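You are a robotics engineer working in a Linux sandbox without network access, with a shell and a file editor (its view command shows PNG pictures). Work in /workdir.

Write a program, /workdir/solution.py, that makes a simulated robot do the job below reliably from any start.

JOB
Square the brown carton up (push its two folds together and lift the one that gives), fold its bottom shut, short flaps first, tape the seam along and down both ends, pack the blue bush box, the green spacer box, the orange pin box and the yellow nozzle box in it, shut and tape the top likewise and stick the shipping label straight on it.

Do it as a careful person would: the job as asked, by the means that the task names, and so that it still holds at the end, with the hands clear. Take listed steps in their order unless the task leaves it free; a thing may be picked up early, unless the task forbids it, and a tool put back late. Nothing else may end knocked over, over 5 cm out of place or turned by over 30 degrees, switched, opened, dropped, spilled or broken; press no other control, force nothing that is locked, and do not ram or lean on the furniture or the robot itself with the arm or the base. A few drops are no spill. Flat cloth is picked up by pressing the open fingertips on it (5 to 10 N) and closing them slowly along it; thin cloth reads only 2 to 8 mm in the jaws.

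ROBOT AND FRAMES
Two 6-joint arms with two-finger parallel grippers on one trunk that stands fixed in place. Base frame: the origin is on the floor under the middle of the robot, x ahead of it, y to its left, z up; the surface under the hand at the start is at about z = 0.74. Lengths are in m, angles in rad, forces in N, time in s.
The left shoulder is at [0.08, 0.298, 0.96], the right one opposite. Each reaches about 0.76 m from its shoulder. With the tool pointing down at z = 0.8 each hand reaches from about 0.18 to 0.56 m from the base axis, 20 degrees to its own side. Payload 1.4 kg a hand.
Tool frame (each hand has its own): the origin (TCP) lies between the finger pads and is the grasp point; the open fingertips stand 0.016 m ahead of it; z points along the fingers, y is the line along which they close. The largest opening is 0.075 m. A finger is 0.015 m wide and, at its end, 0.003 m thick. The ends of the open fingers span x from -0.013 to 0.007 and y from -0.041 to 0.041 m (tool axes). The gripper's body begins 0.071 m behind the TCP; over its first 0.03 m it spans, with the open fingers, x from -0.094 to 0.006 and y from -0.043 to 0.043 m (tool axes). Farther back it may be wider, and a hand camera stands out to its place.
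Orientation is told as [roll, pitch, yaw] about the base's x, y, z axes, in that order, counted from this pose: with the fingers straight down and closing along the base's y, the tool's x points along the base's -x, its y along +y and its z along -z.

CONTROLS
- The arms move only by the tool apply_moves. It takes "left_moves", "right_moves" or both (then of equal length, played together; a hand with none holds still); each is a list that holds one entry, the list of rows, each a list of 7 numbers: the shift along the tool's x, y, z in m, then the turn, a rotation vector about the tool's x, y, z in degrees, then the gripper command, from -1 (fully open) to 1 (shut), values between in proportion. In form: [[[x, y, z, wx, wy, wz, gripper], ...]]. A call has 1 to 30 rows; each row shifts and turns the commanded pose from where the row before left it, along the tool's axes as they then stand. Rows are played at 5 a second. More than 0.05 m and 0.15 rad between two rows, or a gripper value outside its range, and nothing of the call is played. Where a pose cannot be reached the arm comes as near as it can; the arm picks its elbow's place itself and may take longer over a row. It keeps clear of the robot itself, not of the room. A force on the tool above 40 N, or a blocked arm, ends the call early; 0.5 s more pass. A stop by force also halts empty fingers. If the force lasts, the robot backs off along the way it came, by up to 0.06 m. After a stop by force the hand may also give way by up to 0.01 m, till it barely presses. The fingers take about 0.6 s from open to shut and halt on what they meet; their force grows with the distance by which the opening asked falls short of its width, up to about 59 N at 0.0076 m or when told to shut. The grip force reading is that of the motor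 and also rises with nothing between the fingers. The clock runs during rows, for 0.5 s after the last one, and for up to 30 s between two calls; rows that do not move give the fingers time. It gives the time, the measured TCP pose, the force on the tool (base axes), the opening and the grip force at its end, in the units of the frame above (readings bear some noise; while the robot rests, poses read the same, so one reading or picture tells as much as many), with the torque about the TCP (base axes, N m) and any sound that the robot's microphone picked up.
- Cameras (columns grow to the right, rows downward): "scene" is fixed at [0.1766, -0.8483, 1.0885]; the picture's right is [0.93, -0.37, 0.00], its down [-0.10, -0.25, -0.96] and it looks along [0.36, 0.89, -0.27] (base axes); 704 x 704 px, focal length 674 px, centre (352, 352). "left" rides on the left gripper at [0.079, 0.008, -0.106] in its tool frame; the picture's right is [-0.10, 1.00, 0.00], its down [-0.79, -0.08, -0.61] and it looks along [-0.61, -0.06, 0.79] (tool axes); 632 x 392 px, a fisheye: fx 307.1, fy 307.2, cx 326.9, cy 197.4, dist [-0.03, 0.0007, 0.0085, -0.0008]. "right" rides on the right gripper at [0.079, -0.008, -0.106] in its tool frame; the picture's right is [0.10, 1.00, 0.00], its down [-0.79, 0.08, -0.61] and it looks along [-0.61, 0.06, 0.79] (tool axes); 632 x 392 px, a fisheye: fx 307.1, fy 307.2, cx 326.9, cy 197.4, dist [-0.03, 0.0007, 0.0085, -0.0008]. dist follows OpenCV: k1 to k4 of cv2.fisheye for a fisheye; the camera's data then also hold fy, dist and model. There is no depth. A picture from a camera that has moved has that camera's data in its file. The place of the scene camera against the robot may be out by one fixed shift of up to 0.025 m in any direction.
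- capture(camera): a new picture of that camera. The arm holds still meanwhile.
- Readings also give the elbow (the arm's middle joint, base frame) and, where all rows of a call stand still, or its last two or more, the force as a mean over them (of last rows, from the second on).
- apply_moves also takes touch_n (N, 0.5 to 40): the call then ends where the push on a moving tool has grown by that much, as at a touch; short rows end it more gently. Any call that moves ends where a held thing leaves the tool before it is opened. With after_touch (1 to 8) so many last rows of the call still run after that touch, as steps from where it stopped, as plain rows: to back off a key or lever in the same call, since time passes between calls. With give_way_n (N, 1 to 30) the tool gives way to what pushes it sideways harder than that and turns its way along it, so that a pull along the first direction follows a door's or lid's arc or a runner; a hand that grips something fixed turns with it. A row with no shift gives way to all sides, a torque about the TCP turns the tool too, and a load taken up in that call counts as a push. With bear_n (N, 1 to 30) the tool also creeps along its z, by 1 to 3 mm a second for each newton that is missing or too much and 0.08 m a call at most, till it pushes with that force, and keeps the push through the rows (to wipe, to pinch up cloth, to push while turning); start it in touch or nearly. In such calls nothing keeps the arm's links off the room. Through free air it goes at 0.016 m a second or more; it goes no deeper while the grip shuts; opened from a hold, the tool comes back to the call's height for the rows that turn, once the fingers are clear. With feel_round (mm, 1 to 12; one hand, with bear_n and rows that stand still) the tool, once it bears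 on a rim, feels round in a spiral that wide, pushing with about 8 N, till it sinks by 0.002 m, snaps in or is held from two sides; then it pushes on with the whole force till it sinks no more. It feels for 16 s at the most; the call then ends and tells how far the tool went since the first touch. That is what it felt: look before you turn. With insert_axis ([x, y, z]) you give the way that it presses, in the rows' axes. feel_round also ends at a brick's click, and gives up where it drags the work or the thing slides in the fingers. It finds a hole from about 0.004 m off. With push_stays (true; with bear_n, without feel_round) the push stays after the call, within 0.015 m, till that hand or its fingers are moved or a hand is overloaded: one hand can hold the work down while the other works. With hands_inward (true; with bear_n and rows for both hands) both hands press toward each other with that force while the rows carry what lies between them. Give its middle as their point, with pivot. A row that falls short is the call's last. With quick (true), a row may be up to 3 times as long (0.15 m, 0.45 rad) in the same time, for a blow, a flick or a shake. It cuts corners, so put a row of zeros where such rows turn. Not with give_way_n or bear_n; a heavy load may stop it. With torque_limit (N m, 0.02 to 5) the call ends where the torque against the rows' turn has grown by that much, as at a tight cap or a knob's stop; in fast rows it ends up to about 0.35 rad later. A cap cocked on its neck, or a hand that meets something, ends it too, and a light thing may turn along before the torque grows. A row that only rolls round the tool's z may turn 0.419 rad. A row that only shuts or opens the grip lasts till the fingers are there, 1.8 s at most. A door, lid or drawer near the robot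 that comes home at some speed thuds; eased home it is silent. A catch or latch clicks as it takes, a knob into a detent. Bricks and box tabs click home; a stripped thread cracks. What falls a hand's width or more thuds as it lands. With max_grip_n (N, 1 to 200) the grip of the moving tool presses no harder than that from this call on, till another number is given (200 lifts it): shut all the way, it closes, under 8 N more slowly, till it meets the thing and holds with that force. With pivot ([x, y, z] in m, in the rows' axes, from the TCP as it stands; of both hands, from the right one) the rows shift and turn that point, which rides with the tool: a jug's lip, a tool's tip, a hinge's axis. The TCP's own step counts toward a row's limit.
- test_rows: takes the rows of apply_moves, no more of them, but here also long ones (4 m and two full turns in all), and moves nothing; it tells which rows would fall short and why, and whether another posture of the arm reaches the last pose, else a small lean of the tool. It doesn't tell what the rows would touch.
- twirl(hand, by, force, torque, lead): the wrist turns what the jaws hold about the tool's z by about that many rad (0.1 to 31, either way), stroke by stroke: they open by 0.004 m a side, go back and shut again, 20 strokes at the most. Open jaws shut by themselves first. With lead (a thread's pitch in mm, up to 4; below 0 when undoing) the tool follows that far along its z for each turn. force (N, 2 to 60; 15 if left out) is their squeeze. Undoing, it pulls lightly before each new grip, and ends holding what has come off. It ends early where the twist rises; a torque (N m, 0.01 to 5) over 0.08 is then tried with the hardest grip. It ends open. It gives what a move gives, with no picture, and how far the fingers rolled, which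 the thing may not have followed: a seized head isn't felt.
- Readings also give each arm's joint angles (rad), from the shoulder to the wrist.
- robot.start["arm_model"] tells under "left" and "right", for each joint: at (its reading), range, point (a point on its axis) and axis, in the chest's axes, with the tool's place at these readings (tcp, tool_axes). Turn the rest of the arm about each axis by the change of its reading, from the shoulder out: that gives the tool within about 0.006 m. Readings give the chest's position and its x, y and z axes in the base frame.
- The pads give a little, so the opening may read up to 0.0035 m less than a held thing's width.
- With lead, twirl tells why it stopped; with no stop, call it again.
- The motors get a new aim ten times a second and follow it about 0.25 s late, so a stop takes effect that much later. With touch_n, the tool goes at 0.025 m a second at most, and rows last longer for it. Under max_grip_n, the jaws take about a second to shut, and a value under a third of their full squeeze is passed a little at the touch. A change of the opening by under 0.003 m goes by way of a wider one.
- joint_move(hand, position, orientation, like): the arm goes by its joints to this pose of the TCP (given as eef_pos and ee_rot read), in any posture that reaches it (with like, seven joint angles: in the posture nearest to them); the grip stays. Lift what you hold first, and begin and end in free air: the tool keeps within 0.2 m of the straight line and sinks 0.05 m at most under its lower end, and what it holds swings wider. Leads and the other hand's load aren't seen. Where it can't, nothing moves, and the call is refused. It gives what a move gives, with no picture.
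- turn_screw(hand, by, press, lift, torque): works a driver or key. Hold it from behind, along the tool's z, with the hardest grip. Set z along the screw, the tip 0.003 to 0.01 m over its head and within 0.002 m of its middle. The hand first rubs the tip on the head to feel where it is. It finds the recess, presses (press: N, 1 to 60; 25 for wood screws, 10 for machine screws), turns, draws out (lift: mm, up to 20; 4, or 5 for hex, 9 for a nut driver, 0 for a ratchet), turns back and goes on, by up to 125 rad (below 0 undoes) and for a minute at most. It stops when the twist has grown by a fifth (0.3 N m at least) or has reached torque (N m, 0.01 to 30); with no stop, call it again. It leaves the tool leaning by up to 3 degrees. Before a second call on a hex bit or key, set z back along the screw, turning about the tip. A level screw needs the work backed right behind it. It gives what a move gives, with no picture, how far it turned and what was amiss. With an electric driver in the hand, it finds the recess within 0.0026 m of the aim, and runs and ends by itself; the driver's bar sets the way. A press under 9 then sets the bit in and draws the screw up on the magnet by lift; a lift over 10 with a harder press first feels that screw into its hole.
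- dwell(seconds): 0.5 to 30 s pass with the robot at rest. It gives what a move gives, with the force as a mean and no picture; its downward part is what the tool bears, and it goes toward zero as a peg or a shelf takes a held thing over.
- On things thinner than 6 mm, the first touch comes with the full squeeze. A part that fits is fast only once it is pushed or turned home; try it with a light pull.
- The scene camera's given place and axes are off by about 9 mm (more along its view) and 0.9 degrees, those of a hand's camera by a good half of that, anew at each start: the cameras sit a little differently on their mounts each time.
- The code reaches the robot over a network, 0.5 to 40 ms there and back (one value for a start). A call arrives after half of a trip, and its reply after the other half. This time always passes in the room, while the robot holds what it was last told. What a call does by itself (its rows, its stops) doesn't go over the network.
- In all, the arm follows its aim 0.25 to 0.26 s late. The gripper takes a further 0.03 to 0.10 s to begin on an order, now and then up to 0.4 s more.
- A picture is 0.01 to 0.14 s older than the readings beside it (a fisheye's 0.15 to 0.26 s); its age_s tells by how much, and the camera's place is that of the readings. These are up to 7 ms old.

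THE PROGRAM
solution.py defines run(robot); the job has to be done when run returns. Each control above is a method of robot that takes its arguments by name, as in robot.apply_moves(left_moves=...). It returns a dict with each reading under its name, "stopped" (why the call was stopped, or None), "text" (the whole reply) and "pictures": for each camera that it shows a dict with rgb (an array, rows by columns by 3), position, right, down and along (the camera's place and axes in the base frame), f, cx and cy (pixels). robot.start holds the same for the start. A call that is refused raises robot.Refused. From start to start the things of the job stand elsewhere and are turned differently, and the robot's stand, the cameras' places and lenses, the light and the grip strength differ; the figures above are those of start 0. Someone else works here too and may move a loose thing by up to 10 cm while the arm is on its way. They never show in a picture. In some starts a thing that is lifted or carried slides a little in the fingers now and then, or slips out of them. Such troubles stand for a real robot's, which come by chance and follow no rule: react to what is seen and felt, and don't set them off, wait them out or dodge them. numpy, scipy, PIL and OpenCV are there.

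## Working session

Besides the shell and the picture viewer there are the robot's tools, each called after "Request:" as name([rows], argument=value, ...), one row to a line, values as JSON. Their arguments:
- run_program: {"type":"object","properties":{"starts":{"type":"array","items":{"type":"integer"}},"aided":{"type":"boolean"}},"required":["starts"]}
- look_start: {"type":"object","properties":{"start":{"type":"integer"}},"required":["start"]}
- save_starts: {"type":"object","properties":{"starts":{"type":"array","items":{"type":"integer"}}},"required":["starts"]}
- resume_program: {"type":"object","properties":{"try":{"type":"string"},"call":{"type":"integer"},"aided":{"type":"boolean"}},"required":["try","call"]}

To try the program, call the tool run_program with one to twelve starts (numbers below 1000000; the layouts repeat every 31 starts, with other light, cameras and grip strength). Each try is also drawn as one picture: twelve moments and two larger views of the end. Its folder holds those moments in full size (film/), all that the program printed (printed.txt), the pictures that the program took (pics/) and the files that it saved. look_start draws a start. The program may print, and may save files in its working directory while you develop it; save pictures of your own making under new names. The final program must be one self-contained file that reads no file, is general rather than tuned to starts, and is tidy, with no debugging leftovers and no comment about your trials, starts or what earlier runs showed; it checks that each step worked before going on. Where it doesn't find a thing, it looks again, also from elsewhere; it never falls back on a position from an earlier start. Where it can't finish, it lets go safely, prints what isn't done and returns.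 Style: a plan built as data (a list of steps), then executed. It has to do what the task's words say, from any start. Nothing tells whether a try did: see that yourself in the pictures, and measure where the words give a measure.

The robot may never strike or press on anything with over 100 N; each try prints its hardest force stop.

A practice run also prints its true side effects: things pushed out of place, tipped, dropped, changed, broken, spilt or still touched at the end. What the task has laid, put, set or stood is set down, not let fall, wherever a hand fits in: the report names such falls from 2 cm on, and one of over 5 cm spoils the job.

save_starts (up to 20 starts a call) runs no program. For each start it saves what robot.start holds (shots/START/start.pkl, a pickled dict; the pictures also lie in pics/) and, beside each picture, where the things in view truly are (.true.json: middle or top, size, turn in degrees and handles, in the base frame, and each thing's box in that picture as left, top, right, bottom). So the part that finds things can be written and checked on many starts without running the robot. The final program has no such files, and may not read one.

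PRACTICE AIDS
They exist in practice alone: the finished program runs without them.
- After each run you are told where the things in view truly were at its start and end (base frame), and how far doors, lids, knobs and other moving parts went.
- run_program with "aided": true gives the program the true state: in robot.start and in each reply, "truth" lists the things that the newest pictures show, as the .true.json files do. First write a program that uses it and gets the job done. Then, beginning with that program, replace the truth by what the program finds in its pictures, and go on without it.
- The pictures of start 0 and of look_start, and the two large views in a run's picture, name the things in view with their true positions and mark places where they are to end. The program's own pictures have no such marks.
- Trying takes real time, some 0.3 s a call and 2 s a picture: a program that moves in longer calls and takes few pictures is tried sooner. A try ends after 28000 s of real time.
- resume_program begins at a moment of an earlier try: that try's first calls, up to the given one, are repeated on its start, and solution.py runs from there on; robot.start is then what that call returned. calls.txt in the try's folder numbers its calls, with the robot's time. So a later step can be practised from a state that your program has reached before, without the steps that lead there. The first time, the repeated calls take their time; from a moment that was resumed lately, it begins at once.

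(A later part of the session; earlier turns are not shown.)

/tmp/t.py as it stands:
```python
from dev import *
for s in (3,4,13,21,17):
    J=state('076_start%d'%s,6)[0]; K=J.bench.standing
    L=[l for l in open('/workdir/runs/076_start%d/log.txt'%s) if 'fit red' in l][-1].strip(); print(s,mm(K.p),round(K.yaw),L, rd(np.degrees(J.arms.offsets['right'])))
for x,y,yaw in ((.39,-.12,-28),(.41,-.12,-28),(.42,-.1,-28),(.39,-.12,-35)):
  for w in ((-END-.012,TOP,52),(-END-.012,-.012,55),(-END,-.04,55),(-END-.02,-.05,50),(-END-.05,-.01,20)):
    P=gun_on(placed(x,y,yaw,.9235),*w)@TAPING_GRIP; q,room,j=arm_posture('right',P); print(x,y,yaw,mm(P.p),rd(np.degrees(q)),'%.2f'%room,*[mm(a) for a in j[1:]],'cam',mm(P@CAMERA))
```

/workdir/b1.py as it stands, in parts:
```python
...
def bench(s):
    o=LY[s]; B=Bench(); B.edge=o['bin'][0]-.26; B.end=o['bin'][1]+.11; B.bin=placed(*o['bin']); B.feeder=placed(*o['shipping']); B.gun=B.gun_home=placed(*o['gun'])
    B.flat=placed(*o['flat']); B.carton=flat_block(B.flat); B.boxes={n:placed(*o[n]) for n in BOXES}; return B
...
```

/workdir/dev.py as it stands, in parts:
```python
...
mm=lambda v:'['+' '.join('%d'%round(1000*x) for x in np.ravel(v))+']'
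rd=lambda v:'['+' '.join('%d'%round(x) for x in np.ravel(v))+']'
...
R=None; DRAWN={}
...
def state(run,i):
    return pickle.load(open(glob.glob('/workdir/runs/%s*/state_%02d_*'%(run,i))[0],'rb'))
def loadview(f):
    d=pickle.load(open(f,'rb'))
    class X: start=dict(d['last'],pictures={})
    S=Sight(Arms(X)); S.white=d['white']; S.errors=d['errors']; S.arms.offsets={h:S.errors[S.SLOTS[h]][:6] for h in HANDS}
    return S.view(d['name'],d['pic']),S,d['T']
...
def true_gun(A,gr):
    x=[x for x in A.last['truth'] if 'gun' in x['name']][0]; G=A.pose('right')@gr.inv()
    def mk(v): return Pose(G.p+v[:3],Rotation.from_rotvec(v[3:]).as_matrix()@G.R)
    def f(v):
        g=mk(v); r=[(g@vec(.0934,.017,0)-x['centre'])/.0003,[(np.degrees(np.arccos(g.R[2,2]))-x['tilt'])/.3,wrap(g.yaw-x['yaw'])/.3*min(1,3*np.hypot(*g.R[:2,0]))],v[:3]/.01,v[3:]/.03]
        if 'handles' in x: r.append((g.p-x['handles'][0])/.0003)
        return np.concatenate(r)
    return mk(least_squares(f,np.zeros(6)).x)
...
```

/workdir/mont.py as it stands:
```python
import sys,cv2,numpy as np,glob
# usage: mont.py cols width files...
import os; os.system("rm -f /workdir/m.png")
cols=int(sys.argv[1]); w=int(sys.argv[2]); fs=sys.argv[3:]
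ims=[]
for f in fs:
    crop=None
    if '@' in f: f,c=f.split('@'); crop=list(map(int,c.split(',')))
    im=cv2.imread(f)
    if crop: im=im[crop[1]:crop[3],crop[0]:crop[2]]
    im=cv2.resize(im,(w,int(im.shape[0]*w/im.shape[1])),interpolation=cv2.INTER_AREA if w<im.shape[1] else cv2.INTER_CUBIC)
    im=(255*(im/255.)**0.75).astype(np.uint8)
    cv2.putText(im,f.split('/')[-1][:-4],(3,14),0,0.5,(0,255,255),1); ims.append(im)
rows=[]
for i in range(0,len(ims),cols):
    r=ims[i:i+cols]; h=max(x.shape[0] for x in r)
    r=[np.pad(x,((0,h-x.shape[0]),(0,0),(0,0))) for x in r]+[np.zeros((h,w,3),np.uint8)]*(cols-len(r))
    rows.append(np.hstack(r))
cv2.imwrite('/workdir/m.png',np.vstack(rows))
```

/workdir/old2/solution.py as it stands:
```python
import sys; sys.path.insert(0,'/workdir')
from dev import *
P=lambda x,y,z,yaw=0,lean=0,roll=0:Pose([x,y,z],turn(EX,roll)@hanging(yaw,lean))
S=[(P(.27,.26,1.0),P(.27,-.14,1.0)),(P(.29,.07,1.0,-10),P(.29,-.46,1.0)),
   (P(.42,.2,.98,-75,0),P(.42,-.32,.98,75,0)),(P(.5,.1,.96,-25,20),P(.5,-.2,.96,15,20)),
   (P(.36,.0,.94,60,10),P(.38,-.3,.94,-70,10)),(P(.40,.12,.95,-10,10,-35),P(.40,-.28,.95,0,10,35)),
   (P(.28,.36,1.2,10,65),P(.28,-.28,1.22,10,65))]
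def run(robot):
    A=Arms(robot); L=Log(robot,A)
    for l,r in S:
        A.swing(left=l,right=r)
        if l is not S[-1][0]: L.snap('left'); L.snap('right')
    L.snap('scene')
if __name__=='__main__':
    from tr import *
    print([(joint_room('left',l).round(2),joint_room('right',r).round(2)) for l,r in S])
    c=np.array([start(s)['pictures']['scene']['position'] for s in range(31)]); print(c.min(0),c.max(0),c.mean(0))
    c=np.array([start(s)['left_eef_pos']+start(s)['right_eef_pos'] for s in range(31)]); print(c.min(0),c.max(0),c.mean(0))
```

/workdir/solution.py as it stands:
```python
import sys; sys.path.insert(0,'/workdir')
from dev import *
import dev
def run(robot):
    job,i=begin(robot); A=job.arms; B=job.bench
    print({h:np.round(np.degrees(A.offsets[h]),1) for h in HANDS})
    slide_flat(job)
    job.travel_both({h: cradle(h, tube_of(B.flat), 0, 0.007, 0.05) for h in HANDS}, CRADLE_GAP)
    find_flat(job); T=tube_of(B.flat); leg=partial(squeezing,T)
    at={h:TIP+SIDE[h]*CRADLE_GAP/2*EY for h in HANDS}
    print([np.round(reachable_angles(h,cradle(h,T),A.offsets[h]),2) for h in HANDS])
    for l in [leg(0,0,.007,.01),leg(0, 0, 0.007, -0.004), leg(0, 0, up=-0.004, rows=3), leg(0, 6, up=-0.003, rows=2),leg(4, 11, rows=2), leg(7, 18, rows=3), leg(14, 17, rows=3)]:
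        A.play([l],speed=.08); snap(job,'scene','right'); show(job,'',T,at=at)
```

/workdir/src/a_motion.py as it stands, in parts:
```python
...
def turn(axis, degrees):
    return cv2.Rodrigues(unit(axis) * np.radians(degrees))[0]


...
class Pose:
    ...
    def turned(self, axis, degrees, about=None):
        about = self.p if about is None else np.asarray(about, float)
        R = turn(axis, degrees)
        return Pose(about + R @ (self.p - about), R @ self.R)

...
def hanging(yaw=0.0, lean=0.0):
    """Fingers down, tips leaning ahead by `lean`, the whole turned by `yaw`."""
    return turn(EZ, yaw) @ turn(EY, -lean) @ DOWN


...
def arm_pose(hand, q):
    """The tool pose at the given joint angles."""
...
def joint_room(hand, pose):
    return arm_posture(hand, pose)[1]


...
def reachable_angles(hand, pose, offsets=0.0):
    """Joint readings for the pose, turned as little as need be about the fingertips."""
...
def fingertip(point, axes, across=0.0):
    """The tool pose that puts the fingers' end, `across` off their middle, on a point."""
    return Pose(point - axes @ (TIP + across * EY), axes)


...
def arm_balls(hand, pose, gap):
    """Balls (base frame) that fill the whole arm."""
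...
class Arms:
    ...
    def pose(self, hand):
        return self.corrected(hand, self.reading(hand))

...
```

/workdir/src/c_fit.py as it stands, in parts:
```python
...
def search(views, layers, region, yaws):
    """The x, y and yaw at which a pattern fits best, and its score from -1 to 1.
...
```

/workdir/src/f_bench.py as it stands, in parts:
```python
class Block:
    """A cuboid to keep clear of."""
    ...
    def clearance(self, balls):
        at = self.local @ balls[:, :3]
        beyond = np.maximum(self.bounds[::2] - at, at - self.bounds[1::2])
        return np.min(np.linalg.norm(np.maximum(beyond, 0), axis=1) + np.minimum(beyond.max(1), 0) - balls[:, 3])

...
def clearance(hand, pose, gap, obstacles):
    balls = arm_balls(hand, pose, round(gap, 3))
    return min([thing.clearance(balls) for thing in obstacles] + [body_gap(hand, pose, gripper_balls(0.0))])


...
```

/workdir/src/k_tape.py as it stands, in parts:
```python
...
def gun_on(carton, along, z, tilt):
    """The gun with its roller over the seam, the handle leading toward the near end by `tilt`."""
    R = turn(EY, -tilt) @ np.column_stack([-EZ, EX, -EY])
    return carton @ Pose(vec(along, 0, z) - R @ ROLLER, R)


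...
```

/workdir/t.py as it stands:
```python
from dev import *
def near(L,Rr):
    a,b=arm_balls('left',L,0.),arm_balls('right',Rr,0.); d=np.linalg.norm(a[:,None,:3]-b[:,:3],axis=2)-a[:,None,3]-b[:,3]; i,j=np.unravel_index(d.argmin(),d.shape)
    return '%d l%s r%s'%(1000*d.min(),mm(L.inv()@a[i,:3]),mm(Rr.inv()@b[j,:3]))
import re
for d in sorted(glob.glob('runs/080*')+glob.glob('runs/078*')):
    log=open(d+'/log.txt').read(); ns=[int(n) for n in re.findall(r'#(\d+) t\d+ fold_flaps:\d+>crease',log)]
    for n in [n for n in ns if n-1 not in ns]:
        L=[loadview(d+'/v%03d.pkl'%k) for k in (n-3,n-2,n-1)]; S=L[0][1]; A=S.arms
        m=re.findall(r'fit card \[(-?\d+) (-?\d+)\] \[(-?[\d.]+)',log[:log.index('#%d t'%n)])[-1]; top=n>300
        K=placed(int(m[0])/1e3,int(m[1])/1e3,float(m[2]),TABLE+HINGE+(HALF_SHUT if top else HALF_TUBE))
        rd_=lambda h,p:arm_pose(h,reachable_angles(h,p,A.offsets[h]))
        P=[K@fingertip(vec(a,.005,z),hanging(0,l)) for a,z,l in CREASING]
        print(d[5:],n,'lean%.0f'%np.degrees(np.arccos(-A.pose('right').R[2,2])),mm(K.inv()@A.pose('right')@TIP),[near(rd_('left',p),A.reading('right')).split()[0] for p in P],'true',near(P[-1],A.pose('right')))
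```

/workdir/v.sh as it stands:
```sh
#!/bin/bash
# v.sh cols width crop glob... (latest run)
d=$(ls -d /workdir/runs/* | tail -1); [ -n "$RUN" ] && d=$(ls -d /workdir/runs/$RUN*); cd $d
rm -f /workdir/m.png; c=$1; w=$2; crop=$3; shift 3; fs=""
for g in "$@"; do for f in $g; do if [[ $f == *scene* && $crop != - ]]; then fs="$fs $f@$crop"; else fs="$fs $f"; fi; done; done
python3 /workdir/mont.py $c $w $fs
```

```bash
cd /workdir && cat > t3.py <<'E'
exec(open('t.py').read().split("        P=[K")[0]+'''        o=''
        for y,roll,t in ((.005,0,0),(.015,-10,0),(.015,-10,8),(.005,0,8)):
            P=[K@fingertip(vec(a,y,z),turn(EX,roll)@hanging(0,l)) for a,z,l in CREASING]; Rr=A.pose('right'); Rr=Rr.turned(K.R[:,1],t,Rr@TIP)
            fl=Block(K,(-.12,.12,.085,.09,-.1,.09))
            o+=' | %s j%.2f %.2f f%d'%(min(int(near(rd_('left',p),rd_('right',Rr)).split()[0]) for p in P),min(joint_room('left',p) for p in P),joint_room('right',Rr),1000*min(fl.clearance(arm_balls('left',p,0.)) for p in P))
        print(d[5:],n,o)
''')
E
python3 t3.py; cat src/k_tape.py
```

```text
078_start13 153  | 21 j0.37 0.70 f34 | 18 j0.53 0.70 f6 | 34 j0.53 0.54 f6 | 32 j0.37 0.54 f34
078_start13 434  | 20 j0.62 0.97 f34 | 20 j0.78 0.97 f6 | 36 j0.78 0.80 f6 | 33 j0.62 0.80 f34
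078_start17 163  | 30 j0.36 0.69 f34 | 24 j0.52 0.69 f6 | 39 j0.52 0.53 f6 | 42 j0.36 0.53 f34
078_start17 426  | 30 j0.63 0.96 f34 | 27 j0.79 0.96 f6 | 42 j0.79 0.79 f6 | 43 j0.63 0.79 f34
078_start3 125  | 34 j0.38 0.68 f34 | 36 j0.51 0.68 f6 | 49 j0.51 0.52 f6 | 45 j0.38 0.52 f34
078_start3 389  | 31 j0.65 0.93 f34 | 38 j0.80 0.93 f6 | 51 j0.80 0.75 f6 | 44 j0.65 0.75 f34
078_start4 154  | 19 j0.37 0.67 f34 | 15 j0.52 0.67 f6 | 30 j0.52 0.51 f6 | 30 j0.37 0.51 f34
078_start4 416  | 17 j0.64 0.99 f35 | 14 j0.79 0.99 f6 | 28 j0.79 0.83 f6 | 28 j0.64 0.83 f35
080_start35 147  | 21 j0.38 0.69 f35 | 16 j0.54 0.69 f6 | 31 j0.54 0.53 f6 | 31 j0.38 0.53 f35
080_start35 411  | 18 j0.64 0.98 f34 | 17 j0.80 0.98 f6 | 32 j0.80 0.81 f6 | 30 j0.64 0.81 f34
080_start37 165  | -11 j0.32 0.67 f34 | -1 j0.50 0.67 f6 | 12 j0.50 0.51 f6 | 1 j0.32 0.51 f34
080_start52 155  | 40 j0.39 0.67 f34 | 37 j0.54 0.67 f6 | 51 j0.54 0.51 f6 | 52 j0.39 0.51 f34
080_start52 420  | 34 j0.65 1.00 f35 | 31 j0.79 1.00 f6 | 45 j0.79 0.83 f6 | 45 j0.65 0.83 f35
080_start53 170  | 19 j0.37 0.57 f35 | 16 j0.47 0.57 f6 | 29 j0.47 0.38 f6 | 35 j0.37 0.38 f35


PLAIN_GRIP = Pose((0.035, 0, -0.008), hanging(0, 30))
TAPING_GRIP = Pose((0.04, 0, -0.008), hanging(180, -11))
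GUN_WEIGHT, GUN_MIDDLE = 5.0 * EZ, vec(0.1, 0.01, 0)
GUN_GAP = 0.05
GUN_BALLS = np.vstack([chain((-0.045, 0, 0, 0.016), (0.06, 0, 0, 0.016), 5),
                       [(*(HUB + turn(EZ, a) @ vec(0.033, 0, 0)), 0.026) for a in range(0, 360, 45)],
                       *(chain((0.185, 0, z, 0.013), (*ROLLER[:2], z, 0.013), 3) for z in (-0.013, 0.013))])
ROLLER_RADIUS = 0.012
END, TOP = HALF_LONG + ROLLER_RADIUS, 2 * BOARD + ROLLER_RADIUS

# The roller's way: along the seam, height, the gun's tilt, and its push along the seam and upward.
UP_FAR_END = ((END + 0.03, 0.03, 10, 0, 0), (END + 0.025, -0.041, 3, 0, 0), (END + 0.008, -0.041, 3, 0, 0),
              *((END, z, 3, -5, 0) for z in (-0.041, -0.041, -0.036, -0.025, -0.014, -0.003)),
              (END + 0.006, 0.005, 3, 0, 0), (END, TOP + 0.015, 10, 0, 0))
FAR_HALF = ((0.115, TOP + 0.012, 15, 0, 0), *((u, TOP, 15, 0, -6) for u in (0.115, 0.115, *np.linspace(0.11, 0.03, 6))))
NEAR_HALF = tuple((u, TOP, tilt, 0, -6) for u, tilt in np.linspace((0.015, 17), (-0.115, 45), 9))
DOWN_NEAR_END = ((-0.125, TOP + 0.008, 48, 0, 0), (-END - 0.012, TOP, 52, 0, 0), (-END - 0.012, -0.012, 55, 0, 0),
                 *(dab for z in (-0.016, -0.011, -0.022, -0.031, -0.04) for dab in
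                   ((-END - 0.005, z, 55, 0, 0), (-END, z, 55, 5, 0))))
TEAR_OFF = ((-END - 0.02, -0.05, 50, 0, 0), (-END - 0.05, -0.01, 20, 0, 0), (-END - 0.03, 0.09, 20, 0, 0))
SEAM = ([(vec(u, 0, 2 * BOARD), EZ) for u in np.linspace(-0.11, 0.11, 12)]
        + [(vec(end * HALF_LONG, 0, z), end * EX) for end in (-1, 1) for z in (-0.008, -0.023, -0.038)])


def gun_frame(place, lift=0.0):
    return place.moved((GUN_HEIGHT + lift) * EZ)


def bearing_gun(gun, grip, push=(0, 0, 0)):
    """What to command so that the gun stands at its pose while its roller pushes."""
    return loaded("right", gun @ grip, GUN_WEIGHT + push, gun @ ROLLER, np.cross(gun.R @ (GUN_MIDDLE - ROLLER), GUN_WEIGHT))


def gun_on(carton, along, z, tilt):
    """The gun with its roller over the seam, the handle leading toward the near end by `tilt`."""
    R = turn(EY, -tilt) @ np.column_stack([-EZ, EX, -EY])
    return carton @ Pose(vec(along, 0, z) - R @ ROLLER, R)


def holds_gun(job):
    return 0.014 < job.arms.width("right") < 0.028


def gun_rest(bench):
    """A place near the gun's own where it can be taken the way round that taping needs."""
    obstacles = bench.obstacles("gun", "handle", "table", "carton") + [standing_block(bench.work, 0.035)]
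    home = bench.gun_home

    def merit(place):
        gun = gun_frame(place)
        reach = min(joint_room("right", (gun @ grip).moved(z * EZ)) for grip in (PLAIN_GRIP, TAPING_GRIP) for z in (0, 0.06))
        room = min(thing.clearance(carried(gun, GUN_BALLS)) for thing in obstacles)
        shift, angle = home.apart(place)
        return min(reach, 0.2) + 5 * min(room, 0.03, place.p[0] - bench.edge) - 0.5 * shift - 0.03 * angle

    return max((placed(home.p[0] + x, home.p[1] + y, home.yaw + angle) for angle in range(0, 91, 10)
                for x in (0, -0.03, 0.03) for y in (0, -0.04, -0.08, 0.04)), key=merit)


def take_gun(job, grip):
    arms, bench = job.arms, job.bench
    for _ in range(5):
        planned = bench.gun
        if grip is TAPING_GRIP and joint_room("right", gun_frame(planned) @ grip) < 0.05:
            shift_gun(job, gun_rest(bench))
            continue
        job.travel("right", backed_off(gun_frame(planned) @ grip, 0.09), GUN_GAP)
        bench.gun = job.find("gun", "right", planned)
        gun = gun_frame(bench.gun)
        if np.all(np.less(arms.aim("right").apart(backed_off(gun @ grip, 0.09)), (0.02, 0.15))):
            if not arms.go("right", backed_off(gun @ grip, 0.05), gun @ grip, speed=0.1):
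                arms.play([{"right_gap": 0.0, "rows": 5}], max_grip_n=200)
            if holds_gun(job):
                arms.go("right", *(bearing_gun(gun.moved(z * EZ), grip) for z in (0, 0.012)), speed=0.08)
            if holds_gun(job):
                bench.gun_taken, bench.gun, job.loads["right"] = (bench.gun, grip), None, carried(grip.inv(), GUN_BALLS)
                return bench.gun_taken[0]
            arms.play([{"right_gap": GUN_GAP, "rows": 3}, {"right": backed_off(gun @ grip, 0.07)}])
    raise Failed("the tape gun cannot be taken")


def lay_gun(job, place, grip):
    """Lower the gun, which hangs over its place, and let go."""
    arms, pose = job.arms, gun_frame(place) @ grip
    arms.go("right", bearing_gun(gun_frame(place, 0.015), grip), speed=0.1)
    arms.go("right", bearing_gun(gun_frame(place), grip), pose, touch_n=12)
    arms.play([{"right_gap": GUN_GAP, "rows": 4}, {"right": backed_off(pose, 0.09)}], speed=0.1)
    job.bench.gun, job.loads["right"] = place, None


def shift_gun(job, place):
    take_gun(job, PLAIN_GRIP)
    lay_gun(job, place, PLAIN_GRIP)


def return_gun(job):
    bench = job.bench
    for _ in range(3):
        if np.all(np.less(bench.gun.apart(bench.gun_home), (0.015, 0.15))):
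            return
        shift_gun(job, bench.gun_home)
        bench.gun = job.find("gun", "right", bench.gun)
    raise Failed("the tape gun does not lie in its place")


def seen_grip(job, grip):
    """How the gun truly sits in the fingers."""
    def slid(v):
        return Pose(R=turn(EY, v[2])) @ grip.inv() @ Pose((v[0], 0, v[1]))

    corners = gun_corners()
    shape = Shape(lambda v: slid(v) @ corners, GUN_PARTS, (0, 0, 0), (0.01, 0.001, 6), "right")
    job.sight.fit(job.sight.look("left", "scene"), [shape], (30, 15, 6, 3))
    return slid(shape.values).inv() if shape.agreement > 0.4 else grip


def roll_tape(job, way, grip, allowances):
    """Lead the roller along its way. For each push, `allowances` keeps what makes up for the arm's give
    across that push and for where the card was met along it."""
    arms, carton = job.arms, job.bench.standing
    for along, z, tilt, ahead, up in way:
        gun, push = gun_on(carton, along, z, tilt), carton.R @ vec(ahead, 0, up)
        shift = allowances.get((ahead, up), allowances[0, 0])
        if arms.go("right", bearing_gun(gun.moved(shift), grip, push), speed=0.06) or not holds_gun(job):
            raise Failed("the tape gun was held up")
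        miss = gun @ ROLLER - arms.pose("right") @ grip.inv() @ ROLLER
        inward = np.outer(push, push) / max(push @ push, 1)
        shift = (np.eye(3) - inward) @ (shift + 0.7 * miss) + inward @ (allowances[0, 0] - miss)
        allowances[ahead, up] = np.clip(shift, -0.025, 0.025)


def lay_strip(job):
    """Tape up the far end, along the seam and down the near end, while the left hand keeps the carton down."""
    arms, carton = job.arms, job.bench.standing
    place = take_gun(job, TAPING_GRIP)
    job.travel("right", bearing_gun(gun_on(carton, *UP_FAR_END[0][:3]), TAPING_GRIP))
    grip, allowances = seen_grip(job, TAPING_GRIP), {(0, 0): np.zeros(3)}
    roll_tape(job, UP_FAR_END, grip, allowances)
    grip = seen_grip(job, grip)
    roll_tape(job, FAR_HALF, grip, allowances)
    hold = carton @ fingertip(vec(0.03, 0.055, 2 * BOARD), hanging(-45, 37))
    aside = hold.moved(carton.R @ vec(-0.04, 0.12, 0.04))
    arms.play([{"left": straddle(carton)}, {"left": straddle(carton).ahead(-0.03)},
               {"left": straddle(carton, 0.02, 0.14).ahead(-0.03), "left_gap": 0.0}, {"left": aside}], speed=0.12)
    roll_tape(job, NEAR_HALF, grip, allowances)
    arms.go("left", hold.moved(0.03 * EZ), speed=0.12)
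    arms.bear("left", hold, -15 * EZ)
    roll_tape(job, DOWN_NEAR_END + TEAR_OFF, grip, allowances)
    arms.go("left", hold, hold.moved(0.03 * EZ), aside, speed=0.12)
    job.travel("right", bearing_gun(gun_frame(place, 0.05), grip))
    lay_gun(job, place, grip)


def tape_contrast(views, carton, point, outward):
    """How much more strongly coloured the seam is there than the card beside it; None where it is not seen."""
    row = carton @ (point + np.outer((-0.05, -0.04, 0.04, 0.05, -0.012, -0.004, 0.004, 0.012), EY))
    for view in sorted(views, key=lambda v: -unit(v.pose.p - row[0]) @ carton.R @ outward):
        pixels = view.project(row)
        clear, colour = sample(view.hidden, pixels, 1) == 0, sample(view.saturation, pixels)
        if unit(view.pose.p - row[0]) @ carton.R @ outward > 0.15 and clear[:4].sum() > 1 and clear[4:].sum() > 1:
            return np.median(colour[4:][clear[4:]]) - np.median(colour[:4][clear[:4]])
    return None


def is_taped(job):
    """Look at the seam and both ends, from further places as long as a stretch is hidden."""
    bench, views = job.bench, []
    for left, right in (((-0.17, 0.06, 0.09), (0.22, -0.15, 0.06)), ((-0.12, 0.12, 0.15), (0.14, -0.13, 0.14))):
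        for h, place in zip(HANDS, (left, right)):
            target = bench.standing @ vec(-0.05 * SIDE[h], 0, 0)
            job.travel(h, watching(h, target, bench.standing @ place)[0], OPENING)
        views += job.sight.look(*HANDS, "scene")
        find_carton(job, SHUT, views=views)
        contrasts = [tape_contrast(views, bench.standing, *spot) for spot in SEAM]
        if None not in contrasts:
            break
    return all(contrast > 0.07 for contrast in contrasts if contrast is not None)


def tape_seam(job):
    for attempt in range(3):
        if attempt:
            carton = job.bench.standing
            job.travel("left", straddle(carton, 0.05), OPENING)
            job.arms.bear("left", straddle(carton), -14 * EZ)
        lay_strip(job)
        if is_taped(job):
            return
    raise Failed("the tape does not cover the seam")
```

```bash
cd /workdir && cat > t.py <<'E'
from dev import *
import re
for run,a in (('080_start53',0),('080_start52',0),('078_start3',0)):
    job=state(run,6)[0]; K=job.bench.standing; log=open(glob.glob('runs/%s/log.txt'%run)[0]).read().split('\n')
    print(run,mm(K.p),round(K.yaw),np.round(np.degrees(job.arms.offsets['right']),1))
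    L=[l for l in log if 'roll_tape' in l or 'fit red' in l and '[0.' not in l and l.split('[')[2].count('.') and len(l.split('[')[2].split(']')[0])>5][:18]
    W=iter(UP_FAR_END+FAR_HALF)
    for l in L:
        if 'fit' in l: print(l); continue
        m=re.search(r'\|r \[(.*?)\] F\[(.*?)\]',l); p=vec(*m[1].split())/1e3; F=vec(*m[2].split()); w=next(W); g=gun_on(K,*w[:3])@TAPING_GRIP; q=reachable_angles('right',g,job.arms.offsets['right'])
        print(l.split()[0],mm(w[:2]),w[2:],'tcp-nom',mm(K.R.T@(p-arm_pose('right',q).p)),rd(K.R.T@F),'q',np.round(q,2) if run[-2:]=='53' else '',re.findall(r'c\[.*?\] t\d+|heard.*',l))
E
python3 t.py
```

```text
080_start53 [465 -68 924] -28 [-0.4 -0.6  0.6 -0.6 -1.8  0. ]
#234 [166 30] (10, 0, 0) tcp-nom [-1 1 9] [-5 -3 -8] q [ 0.07  0.56  0.99  0.36  0.64 -0.45] ['c[422 -148 876] t90']
#235 [160 -41] (3, 0, 0) tcp-nom [-2 0 10] [-7 -4 -7] q [ 0.04  0.64  1.15  0.16  0.59 -0.37] ['c[422 -148 876] t90']
#236 [144 -41] (3, 0, 0) tcp-nom [-3 -1 7] [4 2 -3] q [ 0.06  0.57  1.26  0.11  0.61 -0.36] ['c[422 -148 876] t90']
#237 [136 -41] (3, -5, 0) tcp-nom [-6 -2 6] [8 1 -4] q [ 0.07  0.54  1.31  0.09  0.62 -0.35] ['c[413 -145 881] t89']
#238 [136 -41] (3, -5, 0) tcp-nom [-13 -1 8] [12 3 -2] q [ 0.07  0.54  1.31  0.09  0.62 -0.35] ['c[412 -143 882] t89']
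#239 [136 -36] (3, -5, 0) tcp-nom [-17 0 7] [10 3 -3] q [ 0.07  0.54  1.29  0.11  0.62 -0.35] ['c[409 -142 883] t88']
#240 [136 -25] (3, -5, 0) tcp-nom [-20 -2 7] [10 3 -4] q [ 0.07  0.54  1.25  0.15  0.62 -0.35] ['c[406 -141 884] t88']
#241 [136 -14] (3, -5, 0) tcp-nom [-23 -2 7] [4 0 -6] q [ 0.07  0.54  1.2   0.2   0.62 -0.35] ['c[405 -141 884] t88', 'heard: rip']
#242 [136 -3] (3, -5, 0) tcp-nom [-26 -2 7] [4 0 -5] q [ 0.07  0.55  1.15  0.24  0.62 -0.35] ['c[404 -141 885] t88']
#243 [142 5] (3, 0, 0) tcp-nom [0 -2 9] [-5 -1 -7] q [ 0.06  0.58  1.06  0.3   0.61 -0.35] ['c[422 -145 876] t90']
#244 [136 34] (10, 0, 0) tcp-nom [-5 -1 7] [5 3 -2] q [ 0.11  0.44  1.17  0.3   0.68 -0.44] ['c[422 -145 876] t90']
#247 [115 31] (15, 0, 0) tcp-nom [-4 -2 3] [5 3 -2] q [ 0.17  0.27  1.42  0.17  0.75 -0.48] ['c[422 -145 876] t90']
#248 [115 19] (15, 0, -6) tcp-nom [-4 -3 0] [-2 -2 0] q [ 0.17  0.27  1.47  0.12  0.75 -0.48] ['c[422 -145 876] t90', 'heard: snap, rip']
#249 [115 19] (15, 0, -6) tcp-nom [0 1 0] [-2 -2 4] q [ 0.17  0.27  1.47  0.12  0.75 -0.48] ['c[422 -145 876] t90']
#250 [110 19] (15, 0, -6) tcp-nom [2 0 0] [3 1 3] q [ 0.18  0.25  1.49  0.12  0.75 -0.48] ['c[422 -145 876] t90']
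#251 [94 19] (15, 0, -6) tcp-nom [3 -3 0] [3 3 3] q [ 0.2   0.2   1.56  0.1   0.78 -0.47] ['c[422 -145 876] t90', 'heard: rip']
#252 [78 19] (15, 0, -6) tcp-nom [-2 -3 0] [2 1 3] q [ 0.23  0.16  1.62  0.08  0.8  -0.46] ['c[422 -145 876] t90']
#253 [62 19] (15, 0, -6) tcp-nom [-4 -1 0] [4 2 3] q [ 0.26  0.11  1.67  0.06  0.83 -0.45] ['c[422 -145 876] t90', 'heard: rip']
080_start52 [408 -114 924] -28 [ 0.7 -1.8  1.6 -3.4  0.1 -0.7]
#219 [166 30] (10, 0, 0) tcp-nom [-1 0 6] [3 1 -4] q  ['c[355 -193 876] t90']
#220 [160 -41] (3, 0, 0) tcp-nom [-2 -1 5] [-2 0 -4] q  ['c[355 -193 876] t90']
#221 [144 -41] (3, 0, 0) tcp-nom [-1 0 1] [4 1 -3] q  ['c[355 -193 876] t90']
#222 [136 -41] (3, -5, 0) tcp-nom [-3 -1 1] [8 0 -2] q  ['c[354 -192 878] t90', 'heard: rip']
#223 [136 -41] (3, -5, 0) tcp-nom [-5 -2 1] [7 0 -3] q  ['c[354 -192 878] t90']
#224 [136 -36] (3, -5, 0) tcp-nom [-5 -1 -1] [5 -1 -6] q  ['c[353 -192 879] t90']
#225 [136 -25] (3, -5, 0) tcp-nom [-6 -1 0] [4 0 -4] q  ['c[350 -190 881] t90']
#226 [136 -14] (3, -5, 0) tcp-nom [-10 -1 1] [4 -1 -5] q  ['c[349 -190 882] t90', 'heard: rip']
#227 [136 -3] (3, -5, 0) tcp-nom [-12 -1 2] [3 -2 -6] q  ['c[348 -188 883] t90']
#228 [142 5] (3, 0, 0) tcp-nom [-2 -1 3] [0 1 -3] q  ['c[355 -193 876] t90']
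#229 [136 34] (10, 0, 0) tcp-nom [-3 -2 2] [3 1 -2] q  ['c[355 -193 876] t90']
   fit red [-2 0] [-0.671] a0.62 n161
#232 [115 31] (15, 0, 0) tcp-nom [-3 -2 -1] [3 1 -2] q  ['c[355 -193 876] t90']
#233 [115 19] (15, 0, -6) tcp-nom [-3 -3 -4] [3 1 4] q  ['c[355 -193 876] t90', 'heard: rip']
#234 [115 19] (15, 0, -6) tcp-nom [2 -1 -4] [-2 0 2] q  ['c[355 -193 876] t90']
#235 [110 19] (15, 0, -6) tcp-nom [3 0 -4] [2 1 3] q  ['c[355 -193 876] t90']
#236 [94 19] (15, 0, -6) tcp-nom [2 -3 -6] [2 1 3] q  ['c[355 -193 876] t90']
#237 [78 19] (15, 0, -6) tcp-nom [-2 -3 -7] [3 1 2] q  ['c[355 -193 876] t90', 'heard: rip']
078_start3 [413 -110 924] -30 [ 0.6 -1.8  1.9 -2.9 -0.6 -4.5]
#191 [166 30] (10, 0, 0) tcp-nom [3 1 0] [4 3 -2] q  ['c[366 -187 876] t90']
#192 [160 -41] (3, 0, 0) tcp-nom [0 0 1] [-6 -2 -7] q  ['c[366 -187 876] t90']
#193 [144 -41] (3, 0, 0) tcp-nom [0 1 -2] [1 -1 -3] q  ['c[366 -187 876] t90']
#194 [136 -41] (3, -5, 0) tcp-nom [-6 1 -2] [0 -1 -5] q  ['c[358 -184 880] t89']
#195 [136 -41] (3, -5, 0) tcp-nom [-12 0 -1] [8 1 -3] q  ['c[356 -183 881] t89']
#196 [136 -36] (3, -5, 0) tcp-nom [-15 0 -2] [5 -1 -5] q  ['c[352 -182 882] t88']
#197 [136 -25] (3, -5, 0) tcp-nom [-18 0 -1] [4 0 -5] q  ['c[349 -181 882] t88', 'heard: rip']
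#198 [136 -14] (3, -5, 0) tcp-nom [-20 0 -1] [7 0 -5] q  ['c[348 -181 882] t88']
#199 [136 -3] (3, -5, 0) tcp-nom [-23 1 -1] [1 -2 -6] q  ['c[346 -181 883] t88', 'heard: rip']
#200 [142 5] (3, 0, 0) tcp-nom [2 0 0] [3 2 -2] q  ['c[362 -185 877] t90']
#201 [136 34] (10, 0, 0) tcp-nom [0 -1 -2] [-1 -1 -6] q  ['c[362 -185 877] t90']
   fit red [-2 0] [-1.859] a0.63 n134
#204 [115 31] (15, 0, 0) tcp-nom [2 -1 -1] [3 2 -3] q  ['c[362 -185 877] t90']
#205 [115 19] (15, 0, -6) tcp-nom [-1 -2 -7] [1 1 4] q  ['c[362 -185 876] t90', 'heard: rip']
#206 [115 19] (15, 0, -6) tcp-nom [3 1 -7] [-1 -1 4] q  ['c[362 -185 876] t90']
#207 [110 19] (15, 0, -6) tcp-nom [5 0 -7] [2 1 3] q  ['c[362 -185 876] t90']
#208 [94 19] (15, 0, -6) tcp-nom [2 -2 -7] [3 2 2] q  ['c[362 -185 876] t90']
#209 [78 19] (15, 0, -6) tcp-nom [-1 -2 -8] [3 2 3] q  ['c[362 -185 876] t90', 'heard: rip']
```

```bash
cd /workdir && RUN=080_start53 ./v.sh 2 700 200,100,560,400 o232_left.png o233_scene.png o245_left.png o246_scene.png; grep -n "snap" runs/080_start53/log.txt | cut -c1-60; cat > t.py <<'E'
from dev import *
for run,ns in (('080_start53',(233,246)),('080_start52',(218,231)),('078_start3',(190,203))):
    K=state(run,6)[0].bench.standing
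    for n in ns:
        v,S,T=loadview('runs/%s/v%03d.pkl'%(run,n)); A=S.arms; A.last['truth']=list(T.values())
        f=lambda g:'%s s%.0f h%.0f t%.0f'%(mm(g@ROLLER),np.degrees(np.arcsin(g.R[2,2])),np.degrees(np.arcsin(g.R[0,2])),np.degrees(np.arctan2(g.R[0,0],-g.R[2,0])))
        print(run,n,'true',f(K.inv()@true_gun(A,TAPING_GRIP)),'nom',f(K.inv()@A.pose('right')@TAPING_GRIP.inv()))
E
python3 t.py
```

```text
298:#248 t395 lay_strip:142>roll_tape:126 |r [553 -106 1136]
334:#284 t440 lay_strip:150>roll_tape:126 |r [290 29 1212] F
379:#324 t514 lay_strip:142>roll_tape:126 |r [551 -100 1139]
415:#360 t558 lay_strip:150>roll_tape:126 |r [286 34 1214] F
460:#400 t633 lay_strip:142>roll_tape:126 |r [550 -97 1137] 
496:#436 t678 lay_strip:150>roll_tape:126 |r [283 32 1212] F
080_start53 233 true [163 -4 30] s-0 h-1 t9 nom [165 2 34] s-1 h-0 t10
080_start53 246 true [129 -2 36] s-1 h1 t9 nom [132 5 41] s-2 h0 t10
080_start52 218 true [158 -9 33] s-1 h-0 t10 nom [164 2 35] s-0 h0 t10
080_start52 231 true [130 -4 36] s-3 h-0 t11 nom [135 6 36] s-2 h1 t11
078_start3 190 true [164 -10 32] s-0 h-0 t9 nom [166 1 31] s-0 h0 t10
078_start3 203 true [133 -1 34] s-3 h1 t10 nom [135 10 31] s-3 h1 t10
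```

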